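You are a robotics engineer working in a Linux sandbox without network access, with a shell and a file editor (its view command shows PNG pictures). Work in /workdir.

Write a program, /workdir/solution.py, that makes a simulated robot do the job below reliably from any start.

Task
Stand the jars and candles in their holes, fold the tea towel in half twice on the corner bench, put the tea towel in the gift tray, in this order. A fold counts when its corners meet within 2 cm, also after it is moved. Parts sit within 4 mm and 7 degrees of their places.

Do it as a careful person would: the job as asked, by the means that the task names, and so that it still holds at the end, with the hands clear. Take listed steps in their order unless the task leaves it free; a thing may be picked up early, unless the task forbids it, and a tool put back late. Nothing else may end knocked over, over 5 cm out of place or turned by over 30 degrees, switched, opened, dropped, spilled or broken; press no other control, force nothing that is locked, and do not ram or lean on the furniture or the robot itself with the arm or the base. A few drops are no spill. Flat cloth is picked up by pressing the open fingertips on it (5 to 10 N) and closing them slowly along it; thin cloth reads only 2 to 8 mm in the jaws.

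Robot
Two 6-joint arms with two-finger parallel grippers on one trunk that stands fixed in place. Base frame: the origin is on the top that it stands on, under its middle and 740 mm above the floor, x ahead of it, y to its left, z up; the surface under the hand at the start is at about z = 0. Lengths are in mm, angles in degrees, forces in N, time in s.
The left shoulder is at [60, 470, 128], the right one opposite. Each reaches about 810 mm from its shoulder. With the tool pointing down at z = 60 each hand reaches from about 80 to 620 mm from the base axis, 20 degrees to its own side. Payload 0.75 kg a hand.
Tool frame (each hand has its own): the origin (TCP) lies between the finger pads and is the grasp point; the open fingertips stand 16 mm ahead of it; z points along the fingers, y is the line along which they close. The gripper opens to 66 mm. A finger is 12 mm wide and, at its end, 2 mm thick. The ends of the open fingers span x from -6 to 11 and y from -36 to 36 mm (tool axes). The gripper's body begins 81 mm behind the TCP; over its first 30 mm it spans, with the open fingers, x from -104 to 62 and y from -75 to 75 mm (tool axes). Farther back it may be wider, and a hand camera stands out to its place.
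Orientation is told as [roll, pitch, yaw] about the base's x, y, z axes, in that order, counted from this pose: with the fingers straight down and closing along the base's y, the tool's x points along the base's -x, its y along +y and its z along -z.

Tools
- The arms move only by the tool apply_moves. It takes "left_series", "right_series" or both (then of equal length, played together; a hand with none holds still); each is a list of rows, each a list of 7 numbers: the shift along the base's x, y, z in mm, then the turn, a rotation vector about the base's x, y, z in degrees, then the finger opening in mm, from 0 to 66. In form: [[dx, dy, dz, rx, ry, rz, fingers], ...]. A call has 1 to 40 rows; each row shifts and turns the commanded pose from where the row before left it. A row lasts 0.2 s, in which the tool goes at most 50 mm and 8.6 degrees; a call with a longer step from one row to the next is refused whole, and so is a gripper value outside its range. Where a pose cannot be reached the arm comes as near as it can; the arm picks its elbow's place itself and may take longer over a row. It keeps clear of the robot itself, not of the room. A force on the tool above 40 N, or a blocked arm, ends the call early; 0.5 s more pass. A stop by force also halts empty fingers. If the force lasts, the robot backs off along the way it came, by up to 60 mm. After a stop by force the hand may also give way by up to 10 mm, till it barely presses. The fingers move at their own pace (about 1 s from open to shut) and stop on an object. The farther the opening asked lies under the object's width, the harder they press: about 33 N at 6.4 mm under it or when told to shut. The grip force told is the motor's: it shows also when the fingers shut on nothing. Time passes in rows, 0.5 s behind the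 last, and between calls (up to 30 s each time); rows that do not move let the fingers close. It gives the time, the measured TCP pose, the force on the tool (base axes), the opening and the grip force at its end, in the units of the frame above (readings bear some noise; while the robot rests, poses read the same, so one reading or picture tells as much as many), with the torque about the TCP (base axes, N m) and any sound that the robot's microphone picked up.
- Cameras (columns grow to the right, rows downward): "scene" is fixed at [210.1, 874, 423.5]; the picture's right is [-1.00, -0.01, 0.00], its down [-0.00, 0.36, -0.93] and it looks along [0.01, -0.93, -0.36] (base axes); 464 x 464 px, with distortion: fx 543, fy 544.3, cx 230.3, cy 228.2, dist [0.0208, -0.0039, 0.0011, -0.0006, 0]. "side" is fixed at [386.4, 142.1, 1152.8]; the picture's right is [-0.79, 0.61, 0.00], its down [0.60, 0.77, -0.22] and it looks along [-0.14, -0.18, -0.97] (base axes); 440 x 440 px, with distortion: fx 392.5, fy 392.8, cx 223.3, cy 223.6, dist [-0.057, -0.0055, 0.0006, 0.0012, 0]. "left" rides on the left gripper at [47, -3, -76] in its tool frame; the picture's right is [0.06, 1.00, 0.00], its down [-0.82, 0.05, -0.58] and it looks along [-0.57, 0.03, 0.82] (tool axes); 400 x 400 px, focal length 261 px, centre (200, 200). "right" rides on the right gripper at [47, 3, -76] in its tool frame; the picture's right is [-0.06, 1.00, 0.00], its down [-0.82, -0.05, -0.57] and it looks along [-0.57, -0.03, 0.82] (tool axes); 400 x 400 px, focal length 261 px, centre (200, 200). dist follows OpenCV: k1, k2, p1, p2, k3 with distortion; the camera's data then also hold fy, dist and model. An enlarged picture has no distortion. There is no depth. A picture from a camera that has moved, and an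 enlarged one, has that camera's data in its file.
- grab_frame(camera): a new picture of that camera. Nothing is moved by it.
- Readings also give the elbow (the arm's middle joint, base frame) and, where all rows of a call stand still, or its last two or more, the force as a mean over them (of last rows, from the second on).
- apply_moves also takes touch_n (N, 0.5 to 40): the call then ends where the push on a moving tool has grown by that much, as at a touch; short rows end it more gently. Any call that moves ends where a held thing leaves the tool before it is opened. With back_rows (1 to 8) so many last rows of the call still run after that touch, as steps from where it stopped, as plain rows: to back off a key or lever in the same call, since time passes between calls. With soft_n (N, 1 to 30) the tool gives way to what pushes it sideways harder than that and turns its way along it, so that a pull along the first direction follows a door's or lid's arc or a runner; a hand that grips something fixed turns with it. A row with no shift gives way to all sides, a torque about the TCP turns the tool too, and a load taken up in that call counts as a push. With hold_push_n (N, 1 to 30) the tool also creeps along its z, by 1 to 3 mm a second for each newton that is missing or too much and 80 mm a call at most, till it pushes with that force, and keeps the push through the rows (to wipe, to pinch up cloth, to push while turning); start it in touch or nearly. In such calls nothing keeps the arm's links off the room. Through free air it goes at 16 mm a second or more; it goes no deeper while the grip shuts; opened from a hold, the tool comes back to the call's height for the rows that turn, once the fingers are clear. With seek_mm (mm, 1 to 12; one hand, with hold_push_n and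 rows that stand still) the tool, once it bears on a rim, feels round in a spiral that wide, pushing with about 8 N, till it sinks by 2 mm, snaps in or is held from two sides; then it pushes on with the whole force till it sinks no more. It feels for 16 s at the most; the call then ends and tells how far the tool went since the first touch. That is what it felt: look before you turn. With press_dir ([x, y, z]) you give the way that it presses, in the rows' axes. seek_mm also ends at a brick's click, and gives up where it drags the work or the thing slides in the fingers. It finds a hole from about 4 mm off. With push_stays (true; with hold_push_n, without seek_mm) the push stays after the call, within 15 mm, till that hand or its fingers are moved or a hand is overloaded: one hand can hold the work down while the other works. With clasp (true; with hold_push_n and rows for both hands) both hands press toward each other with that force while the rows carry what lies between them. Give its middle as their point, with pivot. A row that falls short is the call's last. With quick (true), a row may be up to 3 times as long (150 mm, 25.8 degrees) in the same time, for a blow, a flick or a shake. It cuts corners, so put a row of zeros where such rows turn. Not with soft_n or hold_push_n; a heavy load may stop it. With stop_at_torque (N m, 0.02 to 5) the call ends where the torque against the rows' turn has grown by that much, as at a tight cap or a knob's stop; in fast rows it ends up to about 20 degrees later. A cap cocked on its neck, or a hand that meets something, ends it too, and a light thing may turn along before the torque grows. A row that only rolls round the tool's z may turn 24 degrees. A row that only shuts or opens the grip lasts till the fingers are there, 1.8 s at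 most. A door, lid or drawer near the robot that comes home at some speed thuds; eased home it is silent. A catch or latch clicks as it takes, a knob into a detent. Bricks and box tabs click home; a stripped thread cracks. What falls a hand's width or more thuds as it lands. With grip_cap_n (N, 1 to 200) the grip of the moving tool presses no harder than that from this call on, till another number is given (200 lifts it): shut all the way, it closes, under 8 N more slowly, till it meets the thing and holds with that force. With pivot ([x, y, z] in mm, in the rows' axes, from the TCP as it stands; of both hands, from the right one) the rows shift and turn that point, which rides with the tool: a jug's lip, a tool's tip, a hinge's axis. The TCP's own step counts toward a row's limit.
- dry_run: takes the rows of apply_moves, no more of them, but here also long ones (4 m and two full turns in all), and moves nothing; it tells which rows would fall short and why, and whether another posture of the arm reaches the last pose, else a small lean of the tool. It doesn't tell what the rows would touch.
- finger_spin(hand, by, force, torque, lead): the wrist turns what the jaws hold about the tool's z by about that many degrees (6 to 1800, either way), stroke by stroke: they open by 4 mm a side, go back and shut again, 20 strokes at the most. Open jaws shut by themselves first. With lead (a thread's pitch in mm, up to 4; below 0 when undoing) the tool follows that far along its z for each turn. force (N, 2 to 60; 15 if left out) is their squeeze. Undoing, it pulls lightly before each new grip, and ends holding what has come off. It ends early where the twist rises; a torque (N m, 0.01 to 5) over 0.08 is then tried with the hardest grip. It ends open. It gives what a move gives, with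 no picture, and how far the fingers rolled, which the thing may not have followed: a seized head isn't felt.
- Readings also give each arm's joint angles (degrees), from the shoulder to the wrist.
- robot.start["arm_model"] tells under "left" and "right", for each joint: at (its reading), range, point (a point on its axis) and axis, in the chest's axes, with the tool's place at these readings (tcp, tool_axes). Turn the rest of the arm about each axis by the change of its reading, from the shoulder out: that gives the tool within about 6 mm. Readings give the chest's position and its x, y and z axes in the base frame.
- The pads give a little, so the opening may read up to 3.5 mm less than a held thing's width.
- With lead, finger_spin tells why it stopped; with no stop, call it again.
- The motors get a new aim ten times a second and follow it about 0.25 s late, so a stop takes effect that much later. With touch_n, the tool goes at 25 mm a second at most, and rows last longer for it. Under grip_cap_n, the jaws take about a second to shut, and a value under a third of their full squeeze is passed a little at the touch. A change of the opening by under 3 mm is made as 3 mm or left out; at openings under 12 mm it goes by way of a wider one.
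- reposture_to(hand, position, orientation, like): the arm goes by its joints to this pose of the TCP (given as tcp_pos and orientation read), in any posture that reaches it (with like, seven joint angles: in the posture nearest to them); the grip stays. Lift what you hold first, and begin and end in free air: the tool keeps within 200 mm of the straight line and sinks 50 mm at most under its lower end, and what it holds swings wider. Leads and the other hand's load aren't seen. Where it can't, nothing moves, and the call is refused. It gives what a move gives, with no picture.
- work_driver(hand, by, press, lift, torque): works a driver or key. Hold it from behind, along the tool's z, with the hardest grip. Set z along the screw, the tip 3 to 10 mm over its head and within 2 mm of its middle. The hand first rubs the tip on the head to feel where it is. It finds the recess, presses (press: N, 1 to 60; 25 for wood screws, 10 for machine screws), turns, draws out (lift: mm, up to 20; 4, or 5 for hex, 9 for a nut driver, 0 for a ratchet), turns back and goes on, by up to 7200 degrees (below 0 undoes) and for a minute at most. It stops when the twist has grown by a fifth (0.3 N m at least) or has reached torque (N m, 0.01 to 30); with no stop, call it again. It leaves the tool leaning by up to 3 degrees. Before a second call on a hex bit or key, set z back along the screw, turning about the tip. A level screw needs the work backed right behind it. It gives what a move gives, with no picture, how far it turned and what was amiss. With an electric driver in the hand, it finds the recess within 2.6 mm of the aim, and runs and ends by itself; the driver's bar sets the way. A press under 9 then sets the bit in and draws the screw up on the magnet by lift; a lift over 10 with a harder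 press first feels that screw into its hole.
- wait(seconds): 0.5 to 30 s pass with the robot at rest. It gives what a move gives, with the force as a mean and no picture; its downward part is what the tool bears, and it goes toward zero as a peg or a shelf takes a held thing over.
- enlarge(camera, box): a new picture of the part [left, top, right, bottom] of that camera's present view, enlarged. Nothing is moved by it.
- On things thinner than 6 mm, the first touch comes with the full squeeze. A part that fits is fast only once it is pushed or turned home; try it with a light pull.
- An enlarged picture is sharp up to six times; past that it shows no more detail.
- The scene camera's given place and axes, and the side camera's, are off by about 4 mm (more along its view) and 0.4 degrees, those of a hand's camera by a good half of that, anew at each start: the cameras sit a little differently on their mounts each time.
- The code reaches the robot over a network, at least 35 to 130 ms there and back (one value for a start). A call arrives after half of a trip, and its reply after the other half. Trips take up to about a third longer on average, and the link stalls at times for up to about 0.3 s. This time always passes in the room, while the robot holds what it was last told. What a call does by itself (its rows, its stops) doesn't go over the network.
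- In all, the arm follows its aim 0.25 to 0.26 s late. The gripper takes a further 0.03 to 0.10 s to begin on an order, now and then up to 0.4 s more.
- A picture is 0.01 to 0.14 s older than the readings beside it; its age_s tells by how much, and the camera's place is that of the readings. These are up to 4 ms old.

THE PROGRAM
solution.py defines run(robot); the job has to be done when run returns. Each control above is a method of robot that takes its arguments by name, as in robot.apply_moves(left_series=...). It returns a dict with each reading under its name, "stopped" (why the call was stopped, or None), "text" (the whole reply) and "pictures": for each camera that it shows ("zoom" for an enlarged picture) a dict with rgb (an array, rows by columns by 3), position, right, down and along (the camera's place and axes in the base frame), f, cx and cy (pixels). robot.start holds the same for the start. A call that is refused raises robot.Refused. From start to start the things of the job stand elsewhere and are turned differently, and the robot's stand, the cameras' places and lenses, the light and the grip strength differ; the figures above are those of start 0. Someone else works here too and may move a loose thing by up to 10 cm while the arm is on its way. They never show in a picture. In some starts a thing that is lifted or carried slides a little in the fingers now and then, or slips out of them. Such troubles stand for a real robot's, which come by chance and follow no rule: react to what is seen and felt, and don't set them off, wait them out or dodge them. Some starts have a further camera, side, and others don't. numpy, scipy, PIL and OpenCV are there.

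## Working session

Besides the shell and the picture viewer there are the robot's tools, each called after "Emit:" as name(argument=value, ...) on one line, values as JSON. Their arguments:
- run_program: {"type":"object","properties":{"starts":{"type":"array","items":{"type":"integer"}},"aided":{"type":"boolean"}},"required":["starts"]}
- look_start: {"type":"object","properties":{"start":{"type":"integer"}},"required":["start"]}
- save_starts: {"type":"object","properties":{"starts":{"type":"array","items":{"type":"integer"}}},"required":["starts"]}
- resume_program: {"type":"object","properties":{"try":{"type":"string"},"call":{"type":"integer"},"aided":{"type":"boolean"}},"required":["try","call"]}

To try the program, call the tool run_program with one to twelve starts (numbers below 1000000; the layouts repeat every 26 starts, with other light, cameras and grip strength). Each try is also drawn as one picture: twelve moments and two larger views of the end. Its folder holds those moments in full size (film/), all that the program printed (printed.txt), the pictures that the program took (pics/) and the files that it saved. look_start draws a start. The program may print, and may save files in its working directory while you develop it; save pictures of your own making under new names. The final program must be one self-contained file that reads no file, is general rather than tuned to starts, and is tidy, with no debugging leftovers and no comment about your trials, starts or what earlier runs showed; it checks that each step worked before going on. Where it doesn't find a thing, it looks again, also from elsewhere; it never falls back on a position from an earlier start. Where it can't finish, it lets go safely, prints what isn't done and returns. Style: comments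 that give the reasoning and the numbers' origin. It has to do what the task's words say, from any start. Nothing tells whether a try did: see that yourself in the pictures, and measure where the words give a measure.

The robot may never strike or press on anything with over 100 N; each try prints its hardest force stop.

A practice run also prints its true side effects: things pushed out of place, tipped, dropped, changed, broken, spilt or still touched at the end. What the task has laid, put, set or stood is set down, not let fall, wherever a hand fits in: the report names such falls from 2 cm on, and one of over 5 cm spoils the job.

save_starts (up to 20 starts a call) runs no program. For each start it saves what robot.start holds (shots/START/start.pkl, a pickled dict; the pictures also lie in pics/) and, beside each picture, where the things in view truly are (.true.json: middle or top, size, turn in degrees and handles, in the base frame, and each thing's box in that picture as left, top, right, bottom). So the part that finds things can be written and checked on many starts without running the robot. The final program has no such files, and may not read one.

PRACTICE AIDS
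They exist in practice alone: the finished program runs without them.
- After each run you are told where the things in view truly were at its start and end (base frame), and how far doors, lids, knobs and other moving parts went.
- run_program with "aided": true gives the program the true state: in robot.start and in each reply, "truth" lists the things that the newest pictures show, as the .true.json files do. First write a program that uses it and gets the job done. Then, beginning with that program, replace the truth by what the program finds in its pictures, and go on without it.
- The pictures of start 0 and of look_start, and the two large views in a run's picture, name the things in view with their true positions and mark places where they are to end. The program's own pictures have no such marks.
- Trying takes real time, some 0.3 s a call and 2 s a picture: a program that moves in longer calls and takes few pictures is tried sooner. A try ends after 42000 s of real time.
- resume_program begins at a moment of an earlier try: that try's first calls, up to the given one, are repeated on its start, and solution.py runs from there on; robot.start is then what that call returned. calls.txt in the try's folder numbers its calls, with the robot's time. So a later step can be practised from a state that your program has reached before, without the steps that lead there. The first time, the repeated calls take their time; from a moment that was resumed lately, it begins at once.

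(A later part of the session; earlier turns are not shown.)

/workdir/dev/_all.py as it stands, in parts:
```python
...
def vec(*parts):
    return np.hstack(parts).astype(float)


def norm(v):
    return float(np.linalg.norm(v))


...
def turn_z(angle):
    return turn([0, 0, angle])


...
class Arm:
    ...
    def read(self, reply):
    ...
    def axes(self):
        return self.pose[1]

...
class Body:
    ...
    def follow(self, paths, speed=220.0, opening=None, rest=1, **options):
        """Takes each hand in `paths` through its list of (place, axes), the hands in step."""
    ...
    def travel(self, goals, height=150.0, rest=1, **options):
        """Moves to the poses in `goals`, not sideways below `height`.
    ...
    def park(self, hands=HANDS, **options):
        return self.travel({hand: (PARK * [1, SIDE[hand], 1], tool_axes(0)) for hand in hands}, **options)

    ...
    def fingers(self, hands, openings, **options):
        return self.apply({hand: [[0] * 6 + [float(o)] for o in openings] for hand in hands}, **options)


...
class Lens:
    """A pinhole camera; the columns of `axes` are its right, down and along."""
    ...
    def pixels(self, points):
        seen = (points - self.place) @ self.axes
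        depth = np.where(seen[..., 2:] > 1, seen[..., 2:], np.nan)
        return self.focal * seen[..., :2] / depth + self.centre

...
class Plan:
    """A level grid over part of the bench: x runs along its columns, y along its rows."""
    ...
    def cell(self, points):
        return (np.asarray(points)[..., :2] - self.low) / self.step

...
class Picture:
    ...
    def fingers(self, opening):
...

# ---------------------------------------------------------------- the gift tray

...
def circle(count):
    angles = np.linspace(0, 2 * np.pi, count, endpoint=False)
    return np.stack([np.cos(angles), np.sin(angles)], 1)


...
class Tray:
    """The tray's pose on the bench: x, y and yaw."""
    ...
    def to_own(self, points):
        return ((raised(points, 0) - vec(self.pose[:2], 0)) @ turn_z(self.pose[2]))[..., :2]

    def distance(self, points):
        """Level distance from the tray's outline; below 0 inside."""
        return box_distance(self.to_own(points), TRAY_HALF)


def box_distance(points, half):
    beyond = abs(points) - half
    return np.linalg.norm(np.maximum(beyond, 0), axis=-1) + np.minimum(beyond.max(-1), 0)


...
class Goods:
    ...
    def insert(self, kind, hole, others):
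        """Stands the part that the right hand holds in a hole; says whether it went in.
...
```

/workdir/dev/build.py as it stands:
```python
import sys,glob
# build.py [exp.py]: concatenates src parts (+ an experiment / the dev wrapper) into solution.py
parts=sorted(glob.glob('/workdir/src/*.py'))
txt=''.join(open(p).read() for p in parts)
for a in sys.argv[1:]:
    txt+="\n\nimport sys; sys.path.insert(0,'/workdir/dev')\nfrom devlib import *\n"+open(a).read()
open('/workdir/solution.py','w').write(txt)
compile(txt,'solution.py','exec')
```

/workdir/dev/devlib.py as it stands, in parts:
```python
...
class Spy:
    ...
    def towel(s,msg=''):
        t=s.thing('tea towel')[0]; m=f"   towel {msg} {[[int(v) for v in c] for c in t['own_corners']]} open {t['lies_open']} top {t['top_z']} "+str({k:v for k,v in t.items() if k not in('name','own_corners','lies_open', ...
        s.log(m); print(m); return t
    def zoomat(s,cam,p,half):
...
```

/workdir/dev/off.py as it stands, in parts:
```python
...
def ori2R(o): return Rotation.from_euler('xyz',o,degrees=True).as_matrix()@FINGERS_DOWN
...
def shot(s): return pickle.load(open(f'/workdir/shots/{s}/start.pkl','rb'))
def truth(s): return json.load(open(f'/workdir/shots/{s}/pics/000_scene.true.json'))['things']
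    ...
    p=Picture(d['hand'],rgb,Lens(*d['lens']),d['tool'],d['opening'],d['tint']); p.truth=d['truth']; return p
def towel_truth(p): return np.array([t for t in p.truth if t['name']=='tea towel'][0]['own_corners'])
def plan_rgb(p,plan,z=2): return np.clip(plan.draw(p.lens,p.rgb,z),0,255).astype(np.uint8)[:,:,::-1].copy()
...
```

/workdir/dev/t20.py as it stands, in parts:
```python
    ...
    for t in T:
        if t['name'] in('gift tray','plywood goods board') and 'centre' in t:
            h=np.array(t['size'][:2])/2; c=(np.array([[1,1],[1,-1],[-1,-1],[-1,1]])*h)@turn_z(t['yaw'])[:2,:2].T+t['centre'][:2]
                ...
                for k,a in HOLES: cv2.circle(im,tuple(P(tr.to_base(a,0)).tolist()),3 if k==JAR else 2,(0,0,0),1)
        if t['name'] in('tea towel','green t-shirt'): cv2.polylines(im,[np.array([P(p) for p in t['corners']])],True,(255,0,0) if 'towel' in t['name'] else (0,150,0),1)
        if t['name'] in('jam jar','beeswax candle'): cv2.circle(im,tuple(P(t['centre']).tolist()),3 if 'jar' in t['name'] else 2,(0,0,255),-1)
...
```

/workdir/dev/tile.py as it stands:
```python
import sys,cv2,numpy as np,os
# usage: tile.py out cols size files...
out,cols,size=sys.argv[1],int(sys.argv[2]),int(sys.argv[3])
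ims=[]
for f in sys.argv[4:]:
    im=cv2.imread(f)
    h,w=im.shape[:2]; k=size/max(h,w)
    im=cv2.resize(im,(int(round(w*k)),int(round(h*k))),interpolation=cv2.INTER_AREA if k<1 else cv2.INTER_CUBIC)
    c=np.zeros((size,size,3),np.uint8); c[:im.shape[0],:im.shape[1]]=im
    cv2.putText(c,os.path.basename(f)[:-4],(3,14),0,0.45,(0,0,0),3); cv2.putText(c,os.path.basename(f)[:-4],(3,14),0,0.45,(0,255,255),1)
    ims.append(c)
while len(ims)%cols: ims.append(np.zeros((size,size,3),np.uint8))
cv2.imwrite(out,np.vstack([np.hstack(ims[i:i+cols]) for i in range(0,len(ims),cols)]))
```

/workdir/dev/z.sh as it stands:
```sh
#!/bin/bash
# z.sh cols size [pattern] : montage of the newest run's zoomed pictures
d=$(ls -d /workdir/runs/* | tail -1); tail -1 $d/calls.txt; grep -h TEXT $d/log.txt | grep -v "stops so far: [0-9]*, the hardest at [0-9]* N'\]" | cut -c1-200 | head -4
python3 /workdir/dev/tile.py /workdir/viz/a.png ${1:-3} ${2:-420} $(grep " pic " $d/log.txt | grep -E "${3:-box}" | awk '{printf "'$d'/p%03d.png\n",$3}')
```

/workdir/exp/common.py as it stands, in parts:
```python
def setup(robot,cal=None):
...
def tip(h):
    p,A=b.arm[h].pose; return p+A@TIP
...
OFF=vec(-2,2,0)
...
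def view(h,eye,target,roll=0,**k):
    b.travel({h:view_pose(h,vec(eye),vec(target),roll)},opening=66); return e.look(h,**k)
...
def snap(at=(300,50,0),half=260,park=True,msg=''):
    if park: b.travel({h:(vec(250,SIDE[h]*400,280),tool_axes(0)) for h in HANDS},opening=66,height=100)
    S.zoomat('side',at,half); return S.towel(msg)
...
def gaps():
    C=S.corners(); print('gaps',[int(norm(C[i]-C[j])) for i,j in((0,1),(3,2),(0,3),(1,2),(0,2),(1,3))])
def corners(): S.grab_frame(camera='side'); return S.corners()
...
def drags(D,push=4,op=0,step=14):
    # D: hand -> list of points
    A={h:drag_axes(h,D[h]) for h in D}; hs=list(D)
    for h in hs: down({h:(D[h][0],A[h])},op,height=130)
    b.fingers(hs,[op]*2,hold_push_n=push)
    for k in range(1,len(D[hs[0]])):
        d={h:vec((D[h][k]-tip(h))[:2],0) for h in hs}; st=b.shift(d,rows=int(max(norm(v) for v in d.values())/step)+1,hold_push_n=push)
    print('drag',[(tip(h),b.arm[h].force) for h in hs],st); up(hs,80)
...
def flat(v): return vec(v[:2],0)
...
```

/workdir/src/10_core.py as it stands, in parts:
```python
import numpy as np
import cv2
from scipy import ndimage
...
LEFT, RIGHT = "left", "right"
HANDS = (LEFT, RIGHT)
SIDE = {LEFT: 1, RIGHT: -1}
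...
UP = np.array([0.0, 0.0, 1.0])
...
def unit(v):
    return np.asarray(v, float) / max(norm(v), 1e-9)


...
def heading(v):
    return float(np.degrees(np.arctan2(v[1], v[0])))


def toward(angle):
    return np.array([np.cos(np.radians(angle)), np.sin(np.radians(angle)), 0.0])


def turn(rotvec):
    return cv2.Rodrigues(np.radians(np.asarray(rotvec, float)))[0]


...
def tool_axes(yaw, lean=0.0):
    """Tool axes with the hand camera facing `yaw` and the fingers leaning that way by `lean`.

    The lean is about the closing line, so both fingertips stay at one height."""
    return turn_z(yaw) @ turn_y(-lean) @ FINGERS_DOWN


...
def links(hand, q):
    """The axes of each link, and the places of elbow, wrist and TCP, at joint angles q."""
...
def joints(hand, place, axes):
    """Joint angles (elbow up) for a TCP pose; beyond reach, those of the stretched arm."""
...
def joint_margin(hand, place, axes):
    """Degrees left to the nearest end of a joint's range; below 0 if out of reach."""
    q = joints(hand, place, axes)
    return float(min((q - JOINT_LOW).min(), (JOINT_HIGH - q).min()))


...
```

View /workdir/viz/a.png

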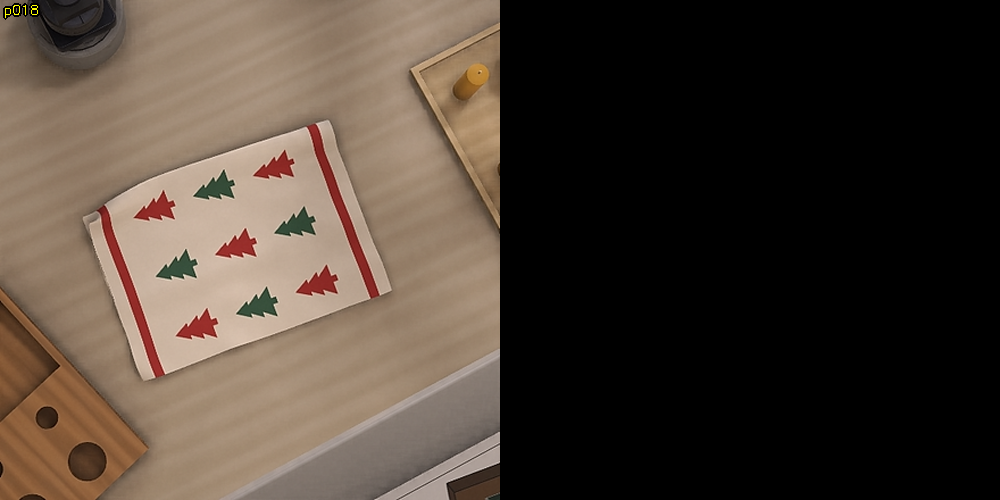

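```bash
cd /workdir && python3 - <<'E'
import sys; sys.path.insert(0,'dev')
from off import *
o=[]
for s in (0,2,8):
    st=shot(s); p=st['pictures']['scene']; im=cv2.resize(p['rgb'][:,:,::-1],None,fx=3,fy=3,interpolation=cv2.INTER_CUBIC); im=np.clip(im*1.6,0,255).astype(np.uint8)
    L=Lens(vec(p['position']),np.array([p['right'],p['down'],p['along']]).T,3*p['f'],3*vec(p['cx'],p['cy'])+1)
    P,A=vec(st['left_tcp_pos']),ori2R(st['left_orientation'])
    for x in range(-100,101,50):
        for z in range(0,-301,-50):
            u=L.pixels(P+A@vec(x,0,z)); cv2.circle(im,tuple(int(v) for v in u),3,(0,0,255) if x>0 else (255,0,0) if x<0 else (0,255,0),-1)
    c=L.pixels(P+A@vec(0,0,-100)).astype(int); im=np.pad(im,((400,400),(400,400),(0,0))); o.append(im[c[1]+100:c[1]+660,c[0]+150:c[0]+650])
cv2.imwrite('viz/a.png',np.hstack(o))
E
```

```text
(no output)
```

View /workdir/viz/a.png

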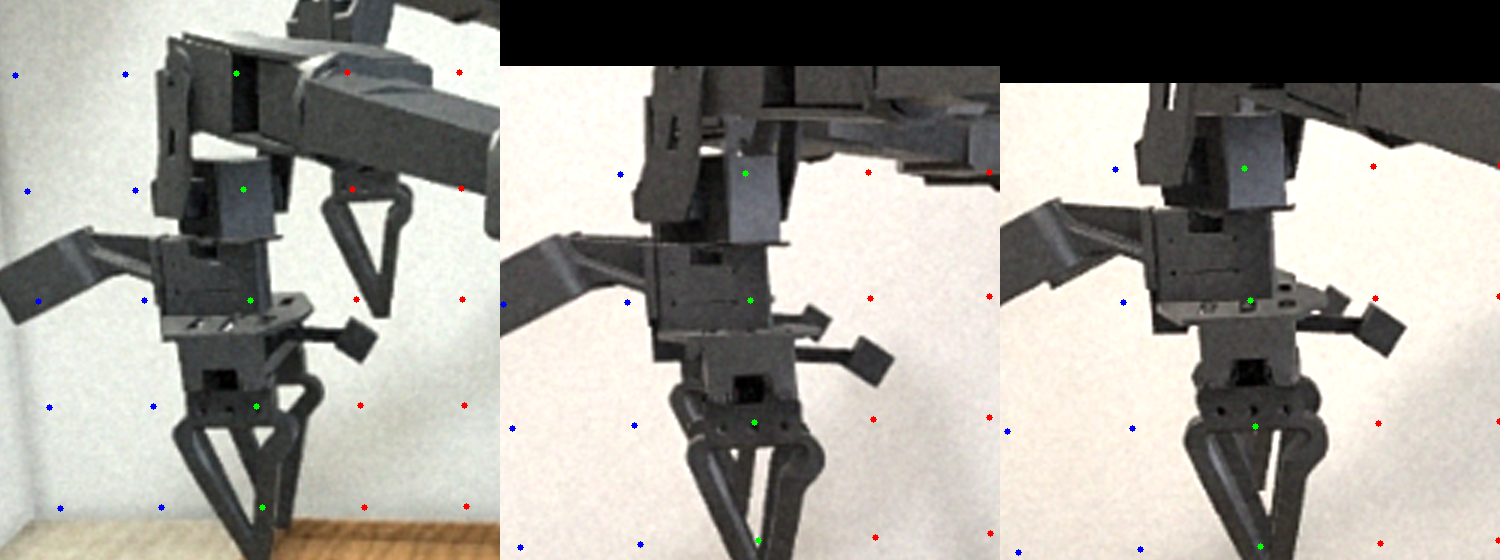

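```bash
cd /workdir && cat > /tmp/lay.py <<'E'
import sys; sys.path.insert(0,'dev')
from off import *
ims=[]
for s in range(26):
    T=truth(s); g=lambda n:[t for t in T if t['name']==n]
    if s==0: print([ {k:v for k,v in t.items() if k!='box'} for t in g('gift tray')+g('plywood goods board')])
    tr=g('gift tray')[0]; bd=g('plywood goods board')
    P=Plan((0,-620),(640,620),4.); key=lambda t:t.get('centre',t.get('middle'))
    D=Tray(vec(key(tr)[:2],tr['yaw'])).distance(P.xy)
    if bd: D=np.minimum(D,box_distance(Tray(vec(key(bd[0])[:2],bd[0]['yaw'])).to_own(P.xy),vec(bd[0]['size'][:2])/2))
    D=np.minimum(D,np.linalg.norm(P.xy,axis=2)-58)
    ok=(P.xy[...,0]>200)&(P.xy[...,0]<380)&(abs(P.xy[...,1]-50)<130); i=np.unravel_index(np.where(ok,D,-1).argmax(),D.shape)
    print(s,int(D[i]),P.xy[i].astype(int),'' if bd else 'noboard',end=' | ')
    im=np.dstack([(D>0)*200]*3).astype(np.uint8); C=np.array(g('tea towel')[0]['corners'])[:,:2]
    cv2.polylines(im,[P.cell(C).astype(np.int32)],True,(0,0,255)); cv2.circle(im,tuple(int(v) for v in P.cell(P.xy[i])),int(D[i]/4),(0,150,0))
    for t in g('green t-shirt'): cv2.polylines(im,[P.cell(np.array(t['corners'])).astype(np.int32)],True,(0,100,0))
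    im=np.ascontiguousarray(im.transpose(1,0,2)[::-1,::-1]); cv2.putText(im,str(s),(3,14),0,.5,(255,0,0)); ims.append(np.pad(im,((0,3),(0,3),(0,0))))
ims+=[ims[0]*0]*4
cv2.imwrite('viz/a.png',np.vstack([np.hstack(ims[i:i+5]) for i in range(0,30,5)]))
E
python3 /tmp/lay.py
```

```text
[{'name': 'gift tray', 'centre': [329.0, -428.0, 12.0], 'size': [256.0, 310.0, 24.0], 'yaw': -6.0, 'tilt': 0, 'foot_top_z': [0.0, 24.0]}, {'name': 'gift tray', 'top': [323.0, -484.0, 6.0], 'size': [240.0, 180.0], 'yaw': -6.0}, {'name': 'plywood goods board', 'centre': [330.0, 312.0, 5.0], 'size': [150.0, 240.0, 10.0], 'yaw': -90.0, 'tilt': 0, 'foot_top_z': [0.0, 10.0]}]
0 255 [376 -20]  | 1 171 [376  -4]  | 2 228 [284  56]  | 3 174 [340  76]  | 4 161 [216  52]  | 5 157 [204  80]  | 6 226 [284 -40]  | 7 262 [360  20]  | 8 175 [376   8]  | 9 161 [376  20]  | 10 162 [204 108]  | 11 165 [204  96]  | 12 176 [244 104]  | 13 172 [220  72]  | 14 171 [204 112]  | 15 243 [368 -56]  | 16 137 [376 100]  | 17 191 [376   0]  | 18 215 [340 -76]  | 19 135 [204  64]  | 20 198 [272 -16]  | 21 214 [272 -20]  | 22 162 [376  32]  | 23 209 [268  -4]  | 24 146 [376  88]  | 25 153 [376 108]  | 
```

View /workdir/viz/a.png

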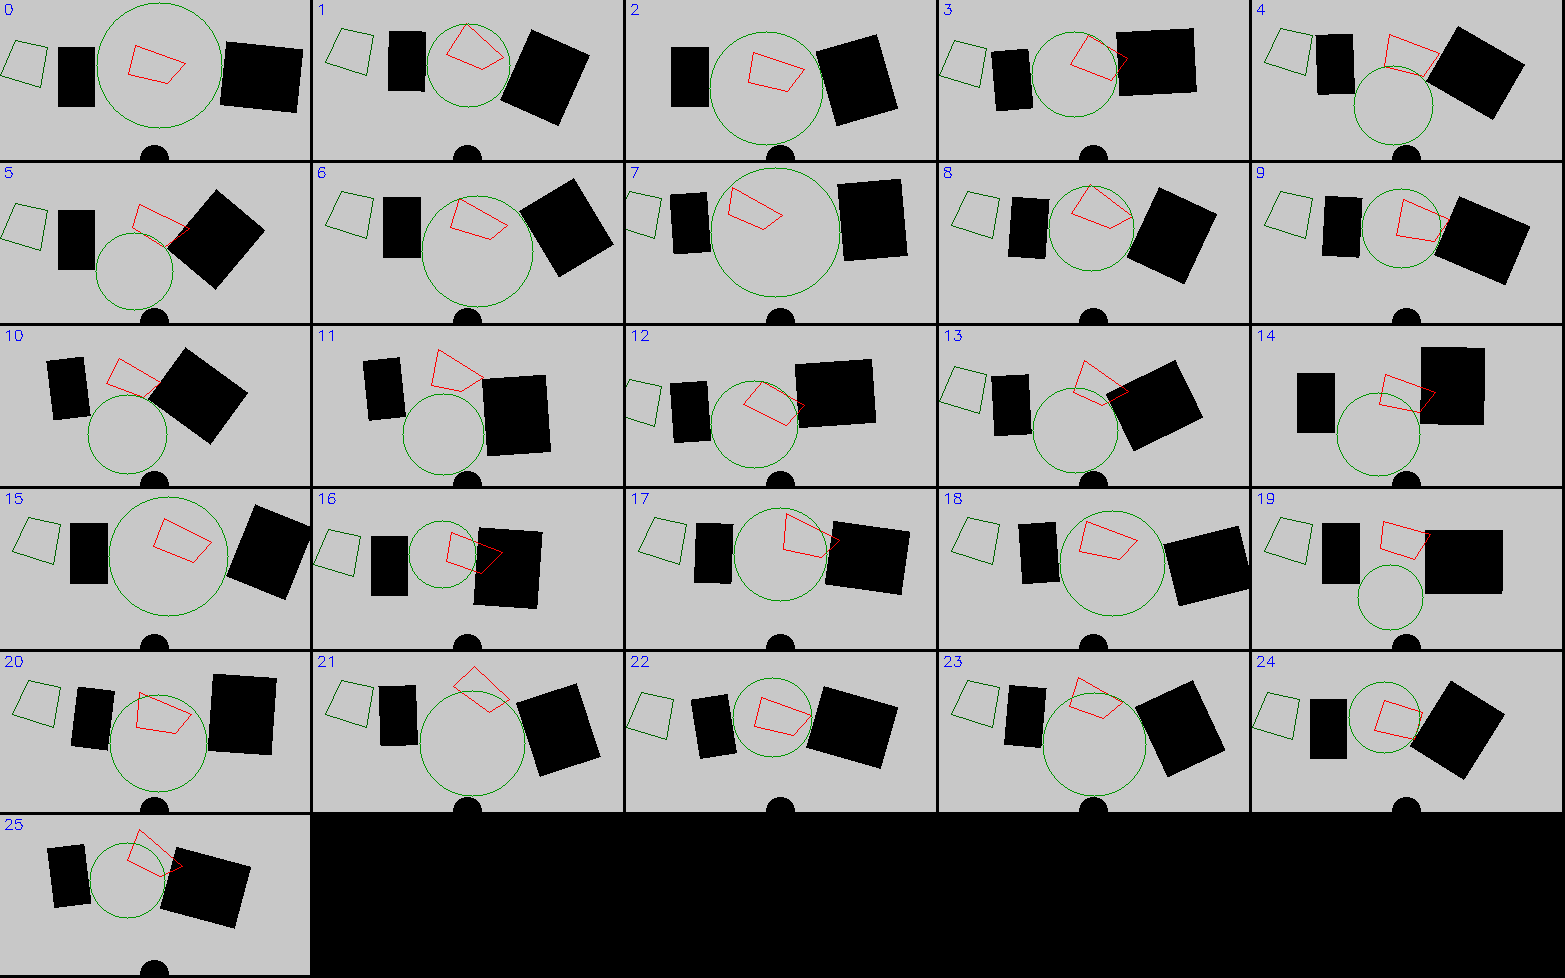

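```bash
cd /workdir && ls runs/053_start2/film | head -20; python3 dev/tile.py viz/a.png 3 464 shots/12/pics/000_scene.png shots/6/pics/000_scene.png shots/20/pics/000_scene.png
```

```text
00_194s.png
01_194s.png
02_204s.png
03_204s.png
04_204s.png
05_216s.png
06_216s.png
07_228s.png
08_228s.png
09_228s.png
10_240s.png
11_240s.png
```

View /workdir/viz/a.png

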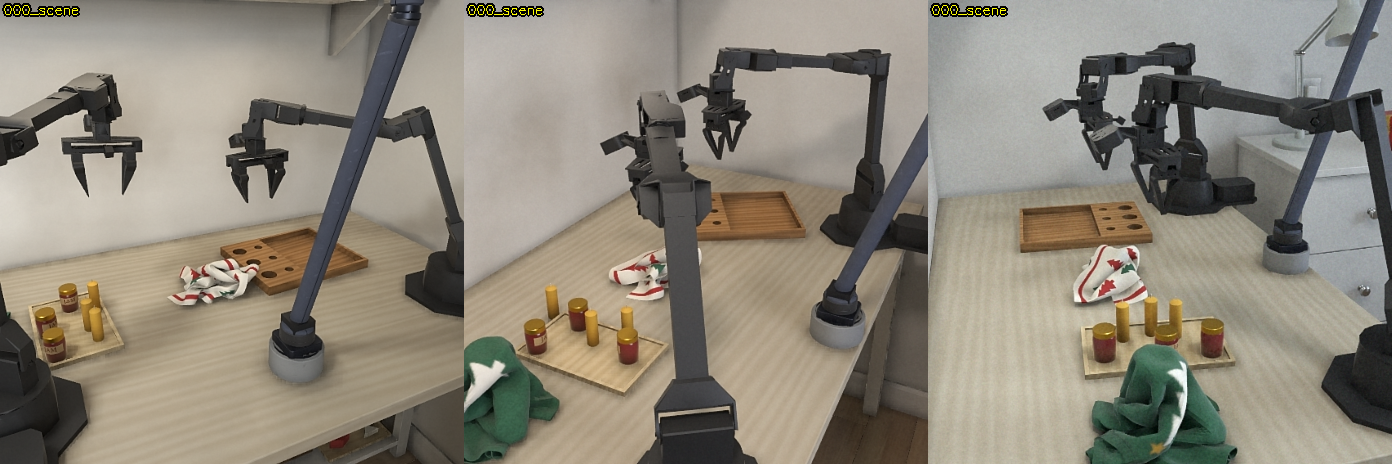

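```bash
cd /workdir && cat >> src/10_core.py <<'E'


# The hand as balls (x, y, z, radius) in tool axes, from the given sizes and from pictures:
# fingertips, fingers, rail, motor, hand camera, the wide mount opposite to it, and wrist.
HAND_BALLS = np.array([[3, 0, 0, 16], [-5, 20, -35, 32], [-5, -20, -35, 32], [-10, 55, -75, 38],
                       [-10, -55, -75, 38], [-12, 0, -80, 38], [-15, 0, -115, 42], [48, 0, -78, 18],
                       [-65, 0, -120, 25], [-100, 0, -110, 28], [0, 0, -160, 45], [0, 0, -200, 45]], float)
# The trunk: a post 100 mm high, and a mast that leans back from it.
TRUNK_BALLS = np.array([[0, 0, z, 52] for z in (10, 45, 80)] + [[-0.3 * z, 0, 100 + z, 28] for z in range(30, 500, 35)])


def arm_balls(hand, place, axes):
    _, elbow, wrist, _ = links(hand, joints(hand, place, axes))
    forearm = [vec(wrist + share * (elbow - wrist), 35) for share in np.linspace(0.15, 1, 7)]
    return np.vstack([np.c_[place + HAND_BALLS[:, :3] @ axes.T, HAND_BALLS[:, 3]], forearm])


def ball_gap(these, those):
    return float((np.linalg.norm(these[:, None, :3] - those[:, :3], axis=2) - these[:, 3:] - those[:, 3]).min())


def clearance(poses):
    """The least gap that arms in these poses leave to each other and to the trunk."""
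    balls = [arm_balls(hand, *pose) for hand, pose in poses.items()]
    return min([ball_gap(own, TRUNK_BALLS) for own in balls] + [ball_gap(*balls)] * (len(balls) > 1) if len(balls) > 1
               else [ball_gap(balls[0], TRUNK_BALLS)])
E
python3 - <<'E'
import re
p='/workdir/src/10_core.py'; s=open(p).read()
i=s.index('    return min([ball_gap(own, TRUNK_BALLS)')
s=s[:i]+'''    return min(ball_gap(these, those) for these, those in combinations(balls + [TRUNK_BALLS], 2))
'''
s=s.replace('import numpy as np\n','from itertools import combinations, product\n\nimport numpy as np\n',1)
open(p,'w').write(s)
E
cat >> exp/common.py <<'E'
def hold(mid,ang,hw,who,roll=0):
    # who: hand -> (end +-1 along ang, yaw flip, lean); roll about the line, fingers tipped toward ang+90; each hand rolls as reach needs
    out={}
    for h,(end,flip,lean) in who.items():
        p=vec(mid)+end*hw*toward(ang)
        for dr in sorted(range(-60,61,3),key=abs):
            A=turn((roll+dr)*toward(ang))@tool_axes(ang+flip,lean); out[h]=(p-A@TIP,A)
            if joint_margin(h,*out[h])>2: break
        if dr: print('roll',h[0],roll+dr,end=' ')
    c=clearance(out)
    if c<15: print('clear',int(c),end=' ')
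    return out
def holdgo(keys,hw,who,**k):
    P=[hold(m,a,hw,who,r) for m,a,r in keys]; return b.follow({h:[p[h] for p in P] for h in HANDS},**k)
def ridge2(mid,ang,hw,who,op=44,push=8,z=2):
    P=hold(vec(mid[:2],z+60),ang,hw,who)
    b.travel({h:(P[h][0]+vec(0,SIDE[h]*130,40),P[h][1]) for h in HANDS},opening=op,height=100); b.follow({h:[P[h]] for h in HANDS})
    holdgo([(vec(mid[:2],z+16),ang,0)],hw,who,speed=100); holdgo([(vec(mid[:2],z-1),ang,0)],hw,who,speed=40,bearing=True)
    b.fingers(HANDS,[op]*3,hold_push_n=push); st=b.fingers(HANDS,[o for o in range(op-4,11,-4)]+[0],hold_push_n=push)
    if st: b.fingers(HANDS,[0,0])
    print('ridge',L.opening,R.opening,st and st[:20])
def fold2(ye=75,bias=3,x=None):
    C=corners(); l,r=flat(C[0]+C[1])/2,flat(C[2]+C[3])/2; n=unit(l-r); d=np.cross(n,UP); hw=72; who={LEFT:(1,0,3),RIGHT:(-1,0,20)}
    mid=(l+r)/2-OFF-(22+hw)*d+bias*n; a=heading(d); ridge2(mid,a,hw,who); x=x or mid[0]
    holdgo([(mid+50*UP,a,0),((x,mid[1],110),0,0),((x,ye,155),0,0),((x,ye+15,155),0,0)],hw,who,speed=100,rest=4); S.towel()
    holdgo([((x,ye+s,z),0,r) for s,z,r in ((24,123,0),(0,100,0),(-52,55,0),(-90,27,5),(-113,16,10))],hw,who,speed=80,rest=2)
    b.fingers(HANDS,[28]); b.follow({h:[(b.arm[h].place+vec(0,-10,60),b.arm[h].axes)] for h in HANDS},speed=100)
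    b.follow({h:[(b.arm[h].place+vec(0,SIDE[h]*150,60),b.arm[h].axes)] for h in HANDS})
E
cat > exp/f1.py <<'E'
def run(robot):
    setup(robot,'010_start2'); b.park(); fold2(); snap(); gaps(); S.zoomat('scene',(290,20,10),130)
E
python3 dev/build.py exp/common.py exp/f1.py; python3 - <<'E'
import sys; sys.path.insert(0,'/workdir/dev')
from off import *
TIP=vec(3.7,0,16); exec(open('/workdir/exp/common.py').read().split('def hold(')[1].join(['def hold(','']).split('def holdgo')[0])
who={LEFT:(1,0,3),RIGHT:(-1,0,20)}
for m,a,r in [((290,33,0),-7,0),((290,90,155),0,0),((290,99,123),0,0),((290,-15,27),0,5),((290,-38,16),0,10)]:
    P=hold(m,a,72,who,r); print(m,clearance(P),clearance({h:(P[h][0]+vec(0,SIDE[h]*130,40),P[h][1]) for h in HANDS}))
E
```

```text
clear 13 (290, 33, 0) 13.98228837389344 98.80000135709554
roll r 3 clear 14 (290, 90, 155) 14.407810303386228 146.11732245381725
roll r 3 clear 14 (290, 99, 123) 14.407810303386228 135.29547762337612
clear 13 (290, -15, 27) 13.982288373893482 147.03223021099737
roll l 1 (290, -38, 16) 17.733455656913335 159.40315409138813
```

```bash
cd /workdir && sed -i 's/who={LEFT:(1,0,3),RIGHT:(-1,0,20)}/who={LEFT:(1,0,2),RIGHT:(-1,0,23)}/' exp/common.py && python3 dev/build.py exp/common.py exp/f1.py
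```

```text
(no output)
```

Emit:
resume_program(try="runs/053_start2", call=178, aided=true)

```text
start 2: the program ran to its end; ended at 269 s after 18 calls; force stops 0; side effects: none; picture: runs/054_start2/film.png
truly, at the start (base frame, mm): gift tray middle [317.0, -305.0, 12.0], turned -74.0 degrees; jam jar middle [256.0, 394.0, 33.0], turned -90.0 degrees; jam jar middle [330.0, 394.0, 33.0], turned -90.0 degrees; jam jar middle [404.0, 394.0, 33.0], turned -90.0 degrees; beeswax candle middle [256.0, 326.0, 41.0], turned -90.0 degrees; beeswax candle middle [352.0, 326.0, 41.0], turned -94.0 degrees; beeswax candle middle [404.0, 326.0, 41.0], turned -90.0 degrees; tea towel middle [339.0, 25.0, 21.0], its own corners [[338.0, 142.0, 2.0], [279.0, 7.0, 2.0], [370.0, -80.0, 1.0], [404.0, 107.0, 1.0]], 23% lying open; corner bench top [300.0, 28.0, 0.0], turned -90.0 degrees; gift tray top [262.0, -320.0, 6.0], turned -74.0 degrees; plywood goods board middle [330.0, 362.0, 5.0], turned -90.0 degrees
truly, at the end (base frame, mm): gift tray middle [317.0, -305.0, 12.0], turned -74.0 degrees; jam jar middle [256.0, 394.0, 33.0], turned -90.0 degrees; jam jar middle [330.0, 394.0, 33.0], turned -90.0 degrees; jam jar middle [404.0, 394.0, 33.0], turned -90.0 degrees; beeswax candle middle [256.0, 326.0, 41.0], turned -90.0 degrees; beeswax candle middle [352.0, 326.0, 41.0], turned -94.0 degrees; beeswax candle middle [404.0, 326.0, 41.0], turned -90.0 degrees; tea towel middle [292.0, -1.0, 10.0], its own corners [[390.0, 82.0, 1.0], [379.0, 58.0, 2.0], [377.0, 55.0, 1.0], [385.0, 20.0, 2.0]], 28% lying open; corner bench top [300.0, 28.0, 0.0], turned -90.0 degrees; gift tray top [262.0, -320.0, 6.0], turned -74.0 degrees; plywood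 goods board middle [330.0, 362.0, 5.0], turned -90.0 degrees; green t-shirt middle [379.0, 560.0, 35.0], its own corners (two of the hem, then the upper outer ends) [[281.0, 538.0, 2.0], [371.0, 525.0, 1.0], [450.0, 489.0, 1.0], [344.0, 658.0, 1.0]], the middle of its top edge [476.0, 599.0, 8.0], 22% lying open
ridge 9.1 2.3 None
roll r 3    towel  [[378, 98, 29], [371, 93, 31], [369, 59, 31], [376, 66, 47]] open 0.1 top 170.0 
roll r 3 roll l 1    towel  [[390, 82, 1], [379, 58, 2], [377, 55, 1], [385, 20, 2]] open 0.28 top 40.0 
gaps [26, 35, 62, 3, 29, 38]
```

```bash
cd /workdir && dev/z.sh 2 500
```

```text
196 268.8 s enlarge
```

View /workdir/viz/a.png

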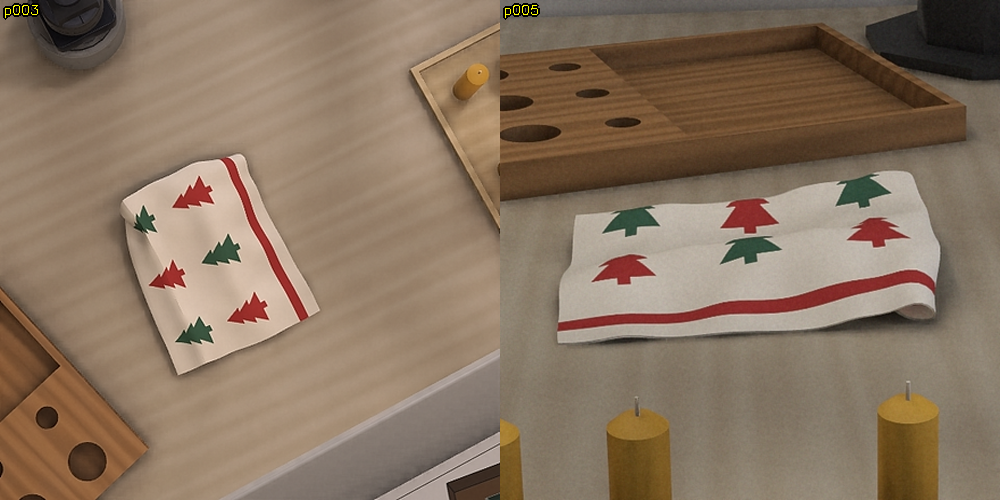

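```bash
cd /workdir && cat > exp/f1.py <<'E'
def run(robot):
    setup(robot,'010_start2'); b.park()
    view(LEFT,(470,40,75),(385,15,10),0,points=[vec(385,10,10)],margin=85); print(L.place); b.park([LEFT])
    view(RIGHT,(110,-20,75),(200,15,10),0,points=[vec(200,10,10)],margin=85)
E
python3 dev/build.py exp/common.py exp/f1.py
```

```text
(no output)
```

Emit:
resume_program(try="runs/054_start2", call=196, aided=true)

```text
start 2: the program ran to its end; ended at 284 s after 6 calls; force stops 0; side effects: none; picture: runs/055_start2/film.png
truly, at the start (base frame, mm): gift tray middle [317.0, -305.0, 12.0], turned -74.0 degrees; jam jar middle [256.0, 394.0, 33.0], turned -90.0 degrees; jam jar middle [330.0, 394.0, 33.0], turned -90.0 degrees; jam jar middle [404.0, 394.0, 33.0], turned -90.0 degrees; beeswax candle middle [256.0, 326.0, 41.0], turned -90.0 degrees; beeswax candle middle [352.0, 326.0, 41.0], turned -94.0 degrees; beeswax candle middle [404.0, 326.0, 41.0], turned -90.0 degrees; tea towel middle [339.0, 25.0, 21.0], its own corners [[338.0, 142.0, 2.0], [279.0, 7.0, 2.0], [370.0, -80.0, 1.0], [404.0, 107.0, 1.0]], 23% lying open; corner bench top [300.0, 28.0, 0.0], turned -90.0 degrees; gift tray top [262.0, -320.0, 6.0], turned -74.0 degrees; plywood goods board middle [330.0, 362.0, 5.0], turned -90.0 degrees
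truly, at the end (base frame, mm): gift tray middle [317.0, -305.0, 12.0], turned -74.0 degrees; jam jar middle [256.0, 394.0, 33.0], turned -90.0 degrees; jam jar middle [330.0, 394.0, 33.0], turned -90.0 degrees; jam jar middle [404.0, 394.0, 33.0], turned -90.0 degrees; beeswax candle middle [256.0, 326.0, 41.0], turned -90.0 degrees; beeswax candle middle [352.0, 326.0, 41.0], turned -94.0 degrees; beeswax candle middle [404.0, 326.0, 41.0], turned -90.0 degrees; tea towel middle [292.0, -1.0, 10.0], its own corners [[390.0, 82.0, 1.0], [379.0, 58.0, 2.0], [377.0, 55.0, 1.0], [385.0, 20.0, 2.0]], 28% lying open; corner bench top [300.0, 28.0, 0.0], turned -90.0 degrees; gift tray top [262.0, -320.0, 6.0], turned -74.0 degrees; plywood goods board middle [330.0, 362.0, 5.0], turned -90.0 degrees; green t-shirt middle [379.0, 560.0, 35.0], its own corners (two of the hem, then the upper outer ends) [[281.0, 538.0, 2.0], [371.0, 525.0, 1.0], [450.0, 489.0, 1.0], [344.0, 658.0, 1.0]], the middle of its top edge [476.0, 599.0, 8.0], 22% lying open
[395.6  30.9  34.7]
```

```bash
cd /workdir && python3 - <<'E'
import cv2,glob,numpy as np
cv2.imwrite('viz/a.png',np.hstack([cv2.resize(cv2.imread(f)[::-1,::-1],(700,700),interpolation=cv2.INTER_CUBIC) for f in sorted(glob.glob('runs/055_start2/p0*.png'))]))
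E
```

```text
(no output)
```

View /workdir/viz/a.png

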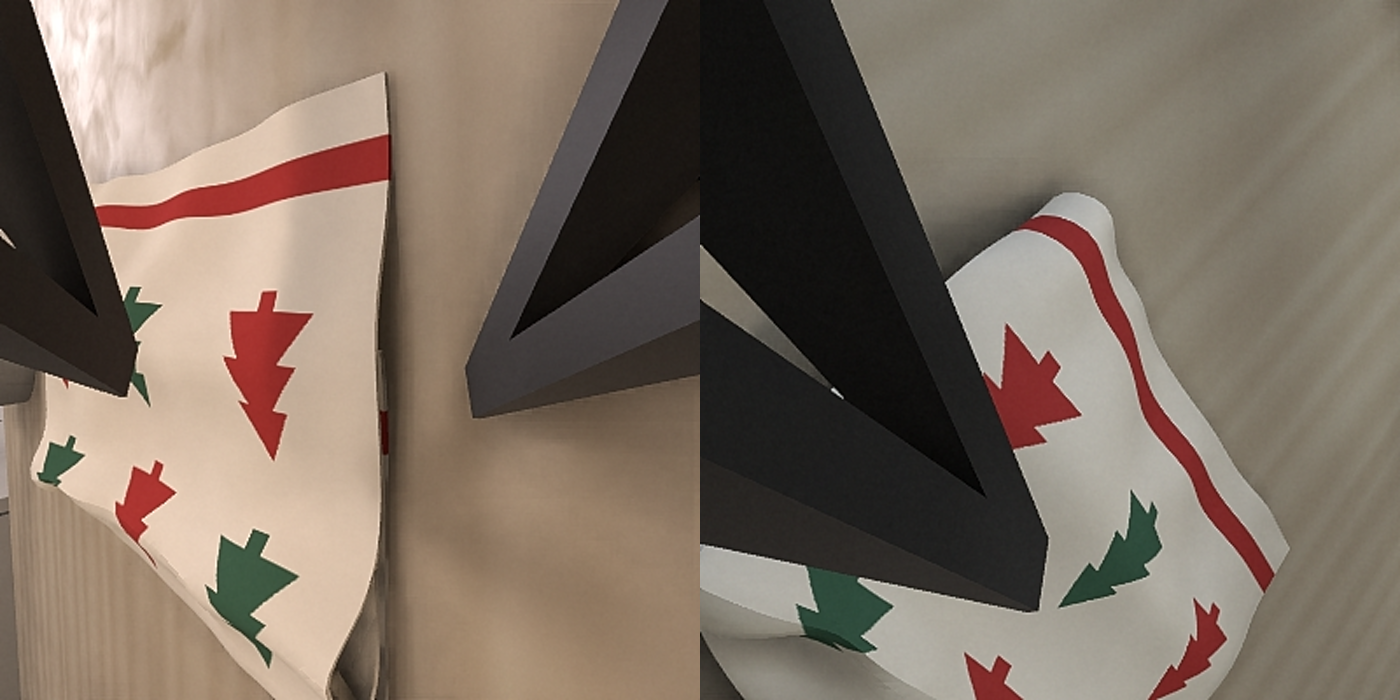

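```bash
cd /workdir && cat > exp/f1.py <<'E'
def run(robot):
    setup(robot,'010_start2'); b.park(); C=corners()
    l,r=flat(C[0]+C[1])/2,flat(C[2]+C[3])/2; n=unit(l-r); d=np.cross(n,UP); m=(l+r)/2-95*d; v=60*d+100*n; da=90-heading(d)
    drags({h:[m+(vec(310,50,0)-m)*t+SIDE[h]*turn_z(da*t)@v for t in np.linspace(0,1,7)] for h in HANDS},step=10); snap(); gaps()
    C=corners(); l,r=flat(C[0]+C[1])/2,flat(C[2]+C[3])/2; n=unit(l-r); d=np.cross(n,UP); hw=72; who={LEFT:(1,180,24),RIGHT:(-1,0,24)}
    mid=(l+r)/2-OFF-(22+hw)*d; a=heading(d); ridge2(mid,a,hw,who); y=50; z=lambda p:S.zoomat('scene',p,75); z(tip(LEFT)+20*UP)
    holdgo([(mid+50*UP,a,0),((mid[0],y,110),90,0),((340,y,155),90,0),((355,y,155),90,0)],hw,who,speed=100,rest=4); S.towel(); z((355,y+90,100))
    for s,zz,r in ((24,123,0),(0,100,0),(-52,55,0),(-90,27,-10),(-113,16,-25),(-135,12,-45)):
        holdgo([((340+s,y,zz),90,r)],hw,who,speed=80); z((320+s/2,y+90,45)); S.towel()
    b.fingers(HANDS,[24]); z((260,y+90,45)); holdgo([((180,y,40),90,-45),((180,y,100),90,0)],hw,who); z((260,y+90,45)); gaps(); S.towel()
E
python3 dev/build.py exp/common.py exp/f1.py
```

```text
(no output)
```

Emit:
resume_program(try="runs/053_start2", call=178, aided=true)

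```text
start 2: the program ran to its end; ended at 299 s after 46 calls; force stops 0; side effects: none; picture: runs/056_start2/film.png
truly, at the start (base frame, mm): gift tray middle [317.0, -305.0, 12.0], turned -74.0 degrees; jam jar middle [256.0, 394.0, 33.0], turned -90.0 degrees; jam jar middle [330.0, 394.0, 33.0], turned -90.0 degrees; jam jar middle [404.0, 394.0, 33.0], turned -90.0 degrees; beeswax candle middle [256.0, 326.0, 41.0], turned -90.0 degrees; beeswax candle middle [352.0, 326.0, 41.0], turned -94.0 degrees; beeswax candle middle [404.0, 326.0, 41.0], turned -90.0 degrees; tea towel middle [339.0, 25.0, 21.0], its own corners [[338.0, 142.0, 2.0], [279.0, 7.0, 2.0], [370.0, -80.0, 1.0], [404.0, 107.0, 1.0]], 23% lying open; corner bench top [300.0, 28.0, 0.0], turned -90.0 degrees; gift tray top [262.0, -320.0, 6.0], turned -74.0 degrees; plywood goods board middle [330.0, 362.0, 5.0], turned -90.0 degrees
truly, at the end (base frame, mm): gift tray middle [317.0, -305.0, 12.0], turned -74.0 degrees; jam jar middle [256.0, 394.0, 33.0], turned -90.0 degrees; jam jar middle [330.0, 394.0, 33.0], turned -90.0 degrees; jam jar middle [404.0, 394.0, 33.0], turned -90.0 degrees; beeswax candle middle [256.0, 326.0, 41.0], turned -90.0 degrees; beeswax candle middle [352.0, 326.0, 41.0], turned -94.0 degrees; beeswax candle middle [404.0, 326.0, 41.0], turned -90.0 degrees; tea towel middle [270.0, 43.0, 12.0], its own corners [[302.0, 163.0, 1.0], [274.0, 35.0, 1.0], [373.0, 61.0, 3.0], [307.0, 143.0, 1.0]], 27% lying open; corner bench top [300.0, 28.0, 0.0], turned -90.0 degrees; gift tray top [262.0, -320.0, 6.0], turned -74.0 degrees; plywood goods board middle [330.0, 362.0, 5.0], turned -90.0 degrees
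drag [(array([210.7, 110.9,   1.5]), array([0.2, 7.3, 8.5])), (array([411.5, -10.7,   2.5]), array([-8.5, -9.7,  5.4]))] None
   towel  [[187, 161, 3], [191, 155, 1], [455, 113, 4], [452, 122, 1]] open 0.48 top 21.0 
gaps [7, 9, 267, 267, 272, 263]
clear 1 clear 1 clear 1 ridge 2.3 2.9 None
clear 1 clear 1 clear 1 clear 1    towel  [[342, 158, 45], [300, 46, 1], [363, 83, 3], [343, 135, 52]] open 0.13 top 171.0 
clear 1    towel  [[349, 156, 16], [289, 34, 1], [370, 87, 5], [352, 135, 21]] open 0.14 top 140.0 
clear 1    towel  [[343, 157, 1], [288, 32, 1], [373, 89, 1], [351, 135, 7]] open 0.15 top 115.0 
clear 1    towel  [[345, 157, 1], [286, 31, 1], [372, 89, 5], [342, 134, 2]] open 0.21 top 71.0 
clear 1    towel  [[329, 160, 1], [276, 35, 1], [365, 90, 4], [334, 138, 1]] open 0.24 top 46.0 
clear 1    towel  [[319, 160, 1], [275, 35, 1], [370, 78, 3], [324, 139, 1]] open 0.25 top 48.0 
clear 1    towel  [[302, 163, 1], [274, 35, 1], [373, 61, 3], [307, 143, 1]] open 0.26 top 36.0 
clear 1 clear 1 gaps [131, 105, 20, 102, 124, 112]
   towel  [[302, 163, 1], [274, 35, 1], [373, 61, 3], [307, 143, 1]] open 0.27 top 36.0
```

```bash
cd /workdir && head -5 runs/056_start2/printed.txt; dev/z.sh 4 390
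```

```text
drag [(array([210.7, 110.9,   1.5]), array([0.2, 7.3, 8.5])), (array([411.5, -10.7,   2.5]), array([-8.5, -9.7,  5.4]))] None
   towel  [[187, 161, 3], [191, 155, 1], [455, 113, 4], [452, 122, 1]] open 0.48 top 21.0 
gaps [7, 9, 267, 267, 272, 263]
clear 1 clear 1 clear 1 ridge 2.3 2.9 None
clear 1 clear 1 clear 1 clear 1    towel  [[342, 158, 45], [300, 46, 1], [363, 83, 3], [343, 135, 52]] open 0.13 top 171.0 
224 298.9 s enlarge
   TEXT ['right hand out of reach, approached as far as the arm can: row 4 (row 4: the arm is stretched; short by 15.0 mm and 0.0 degrees)']
```

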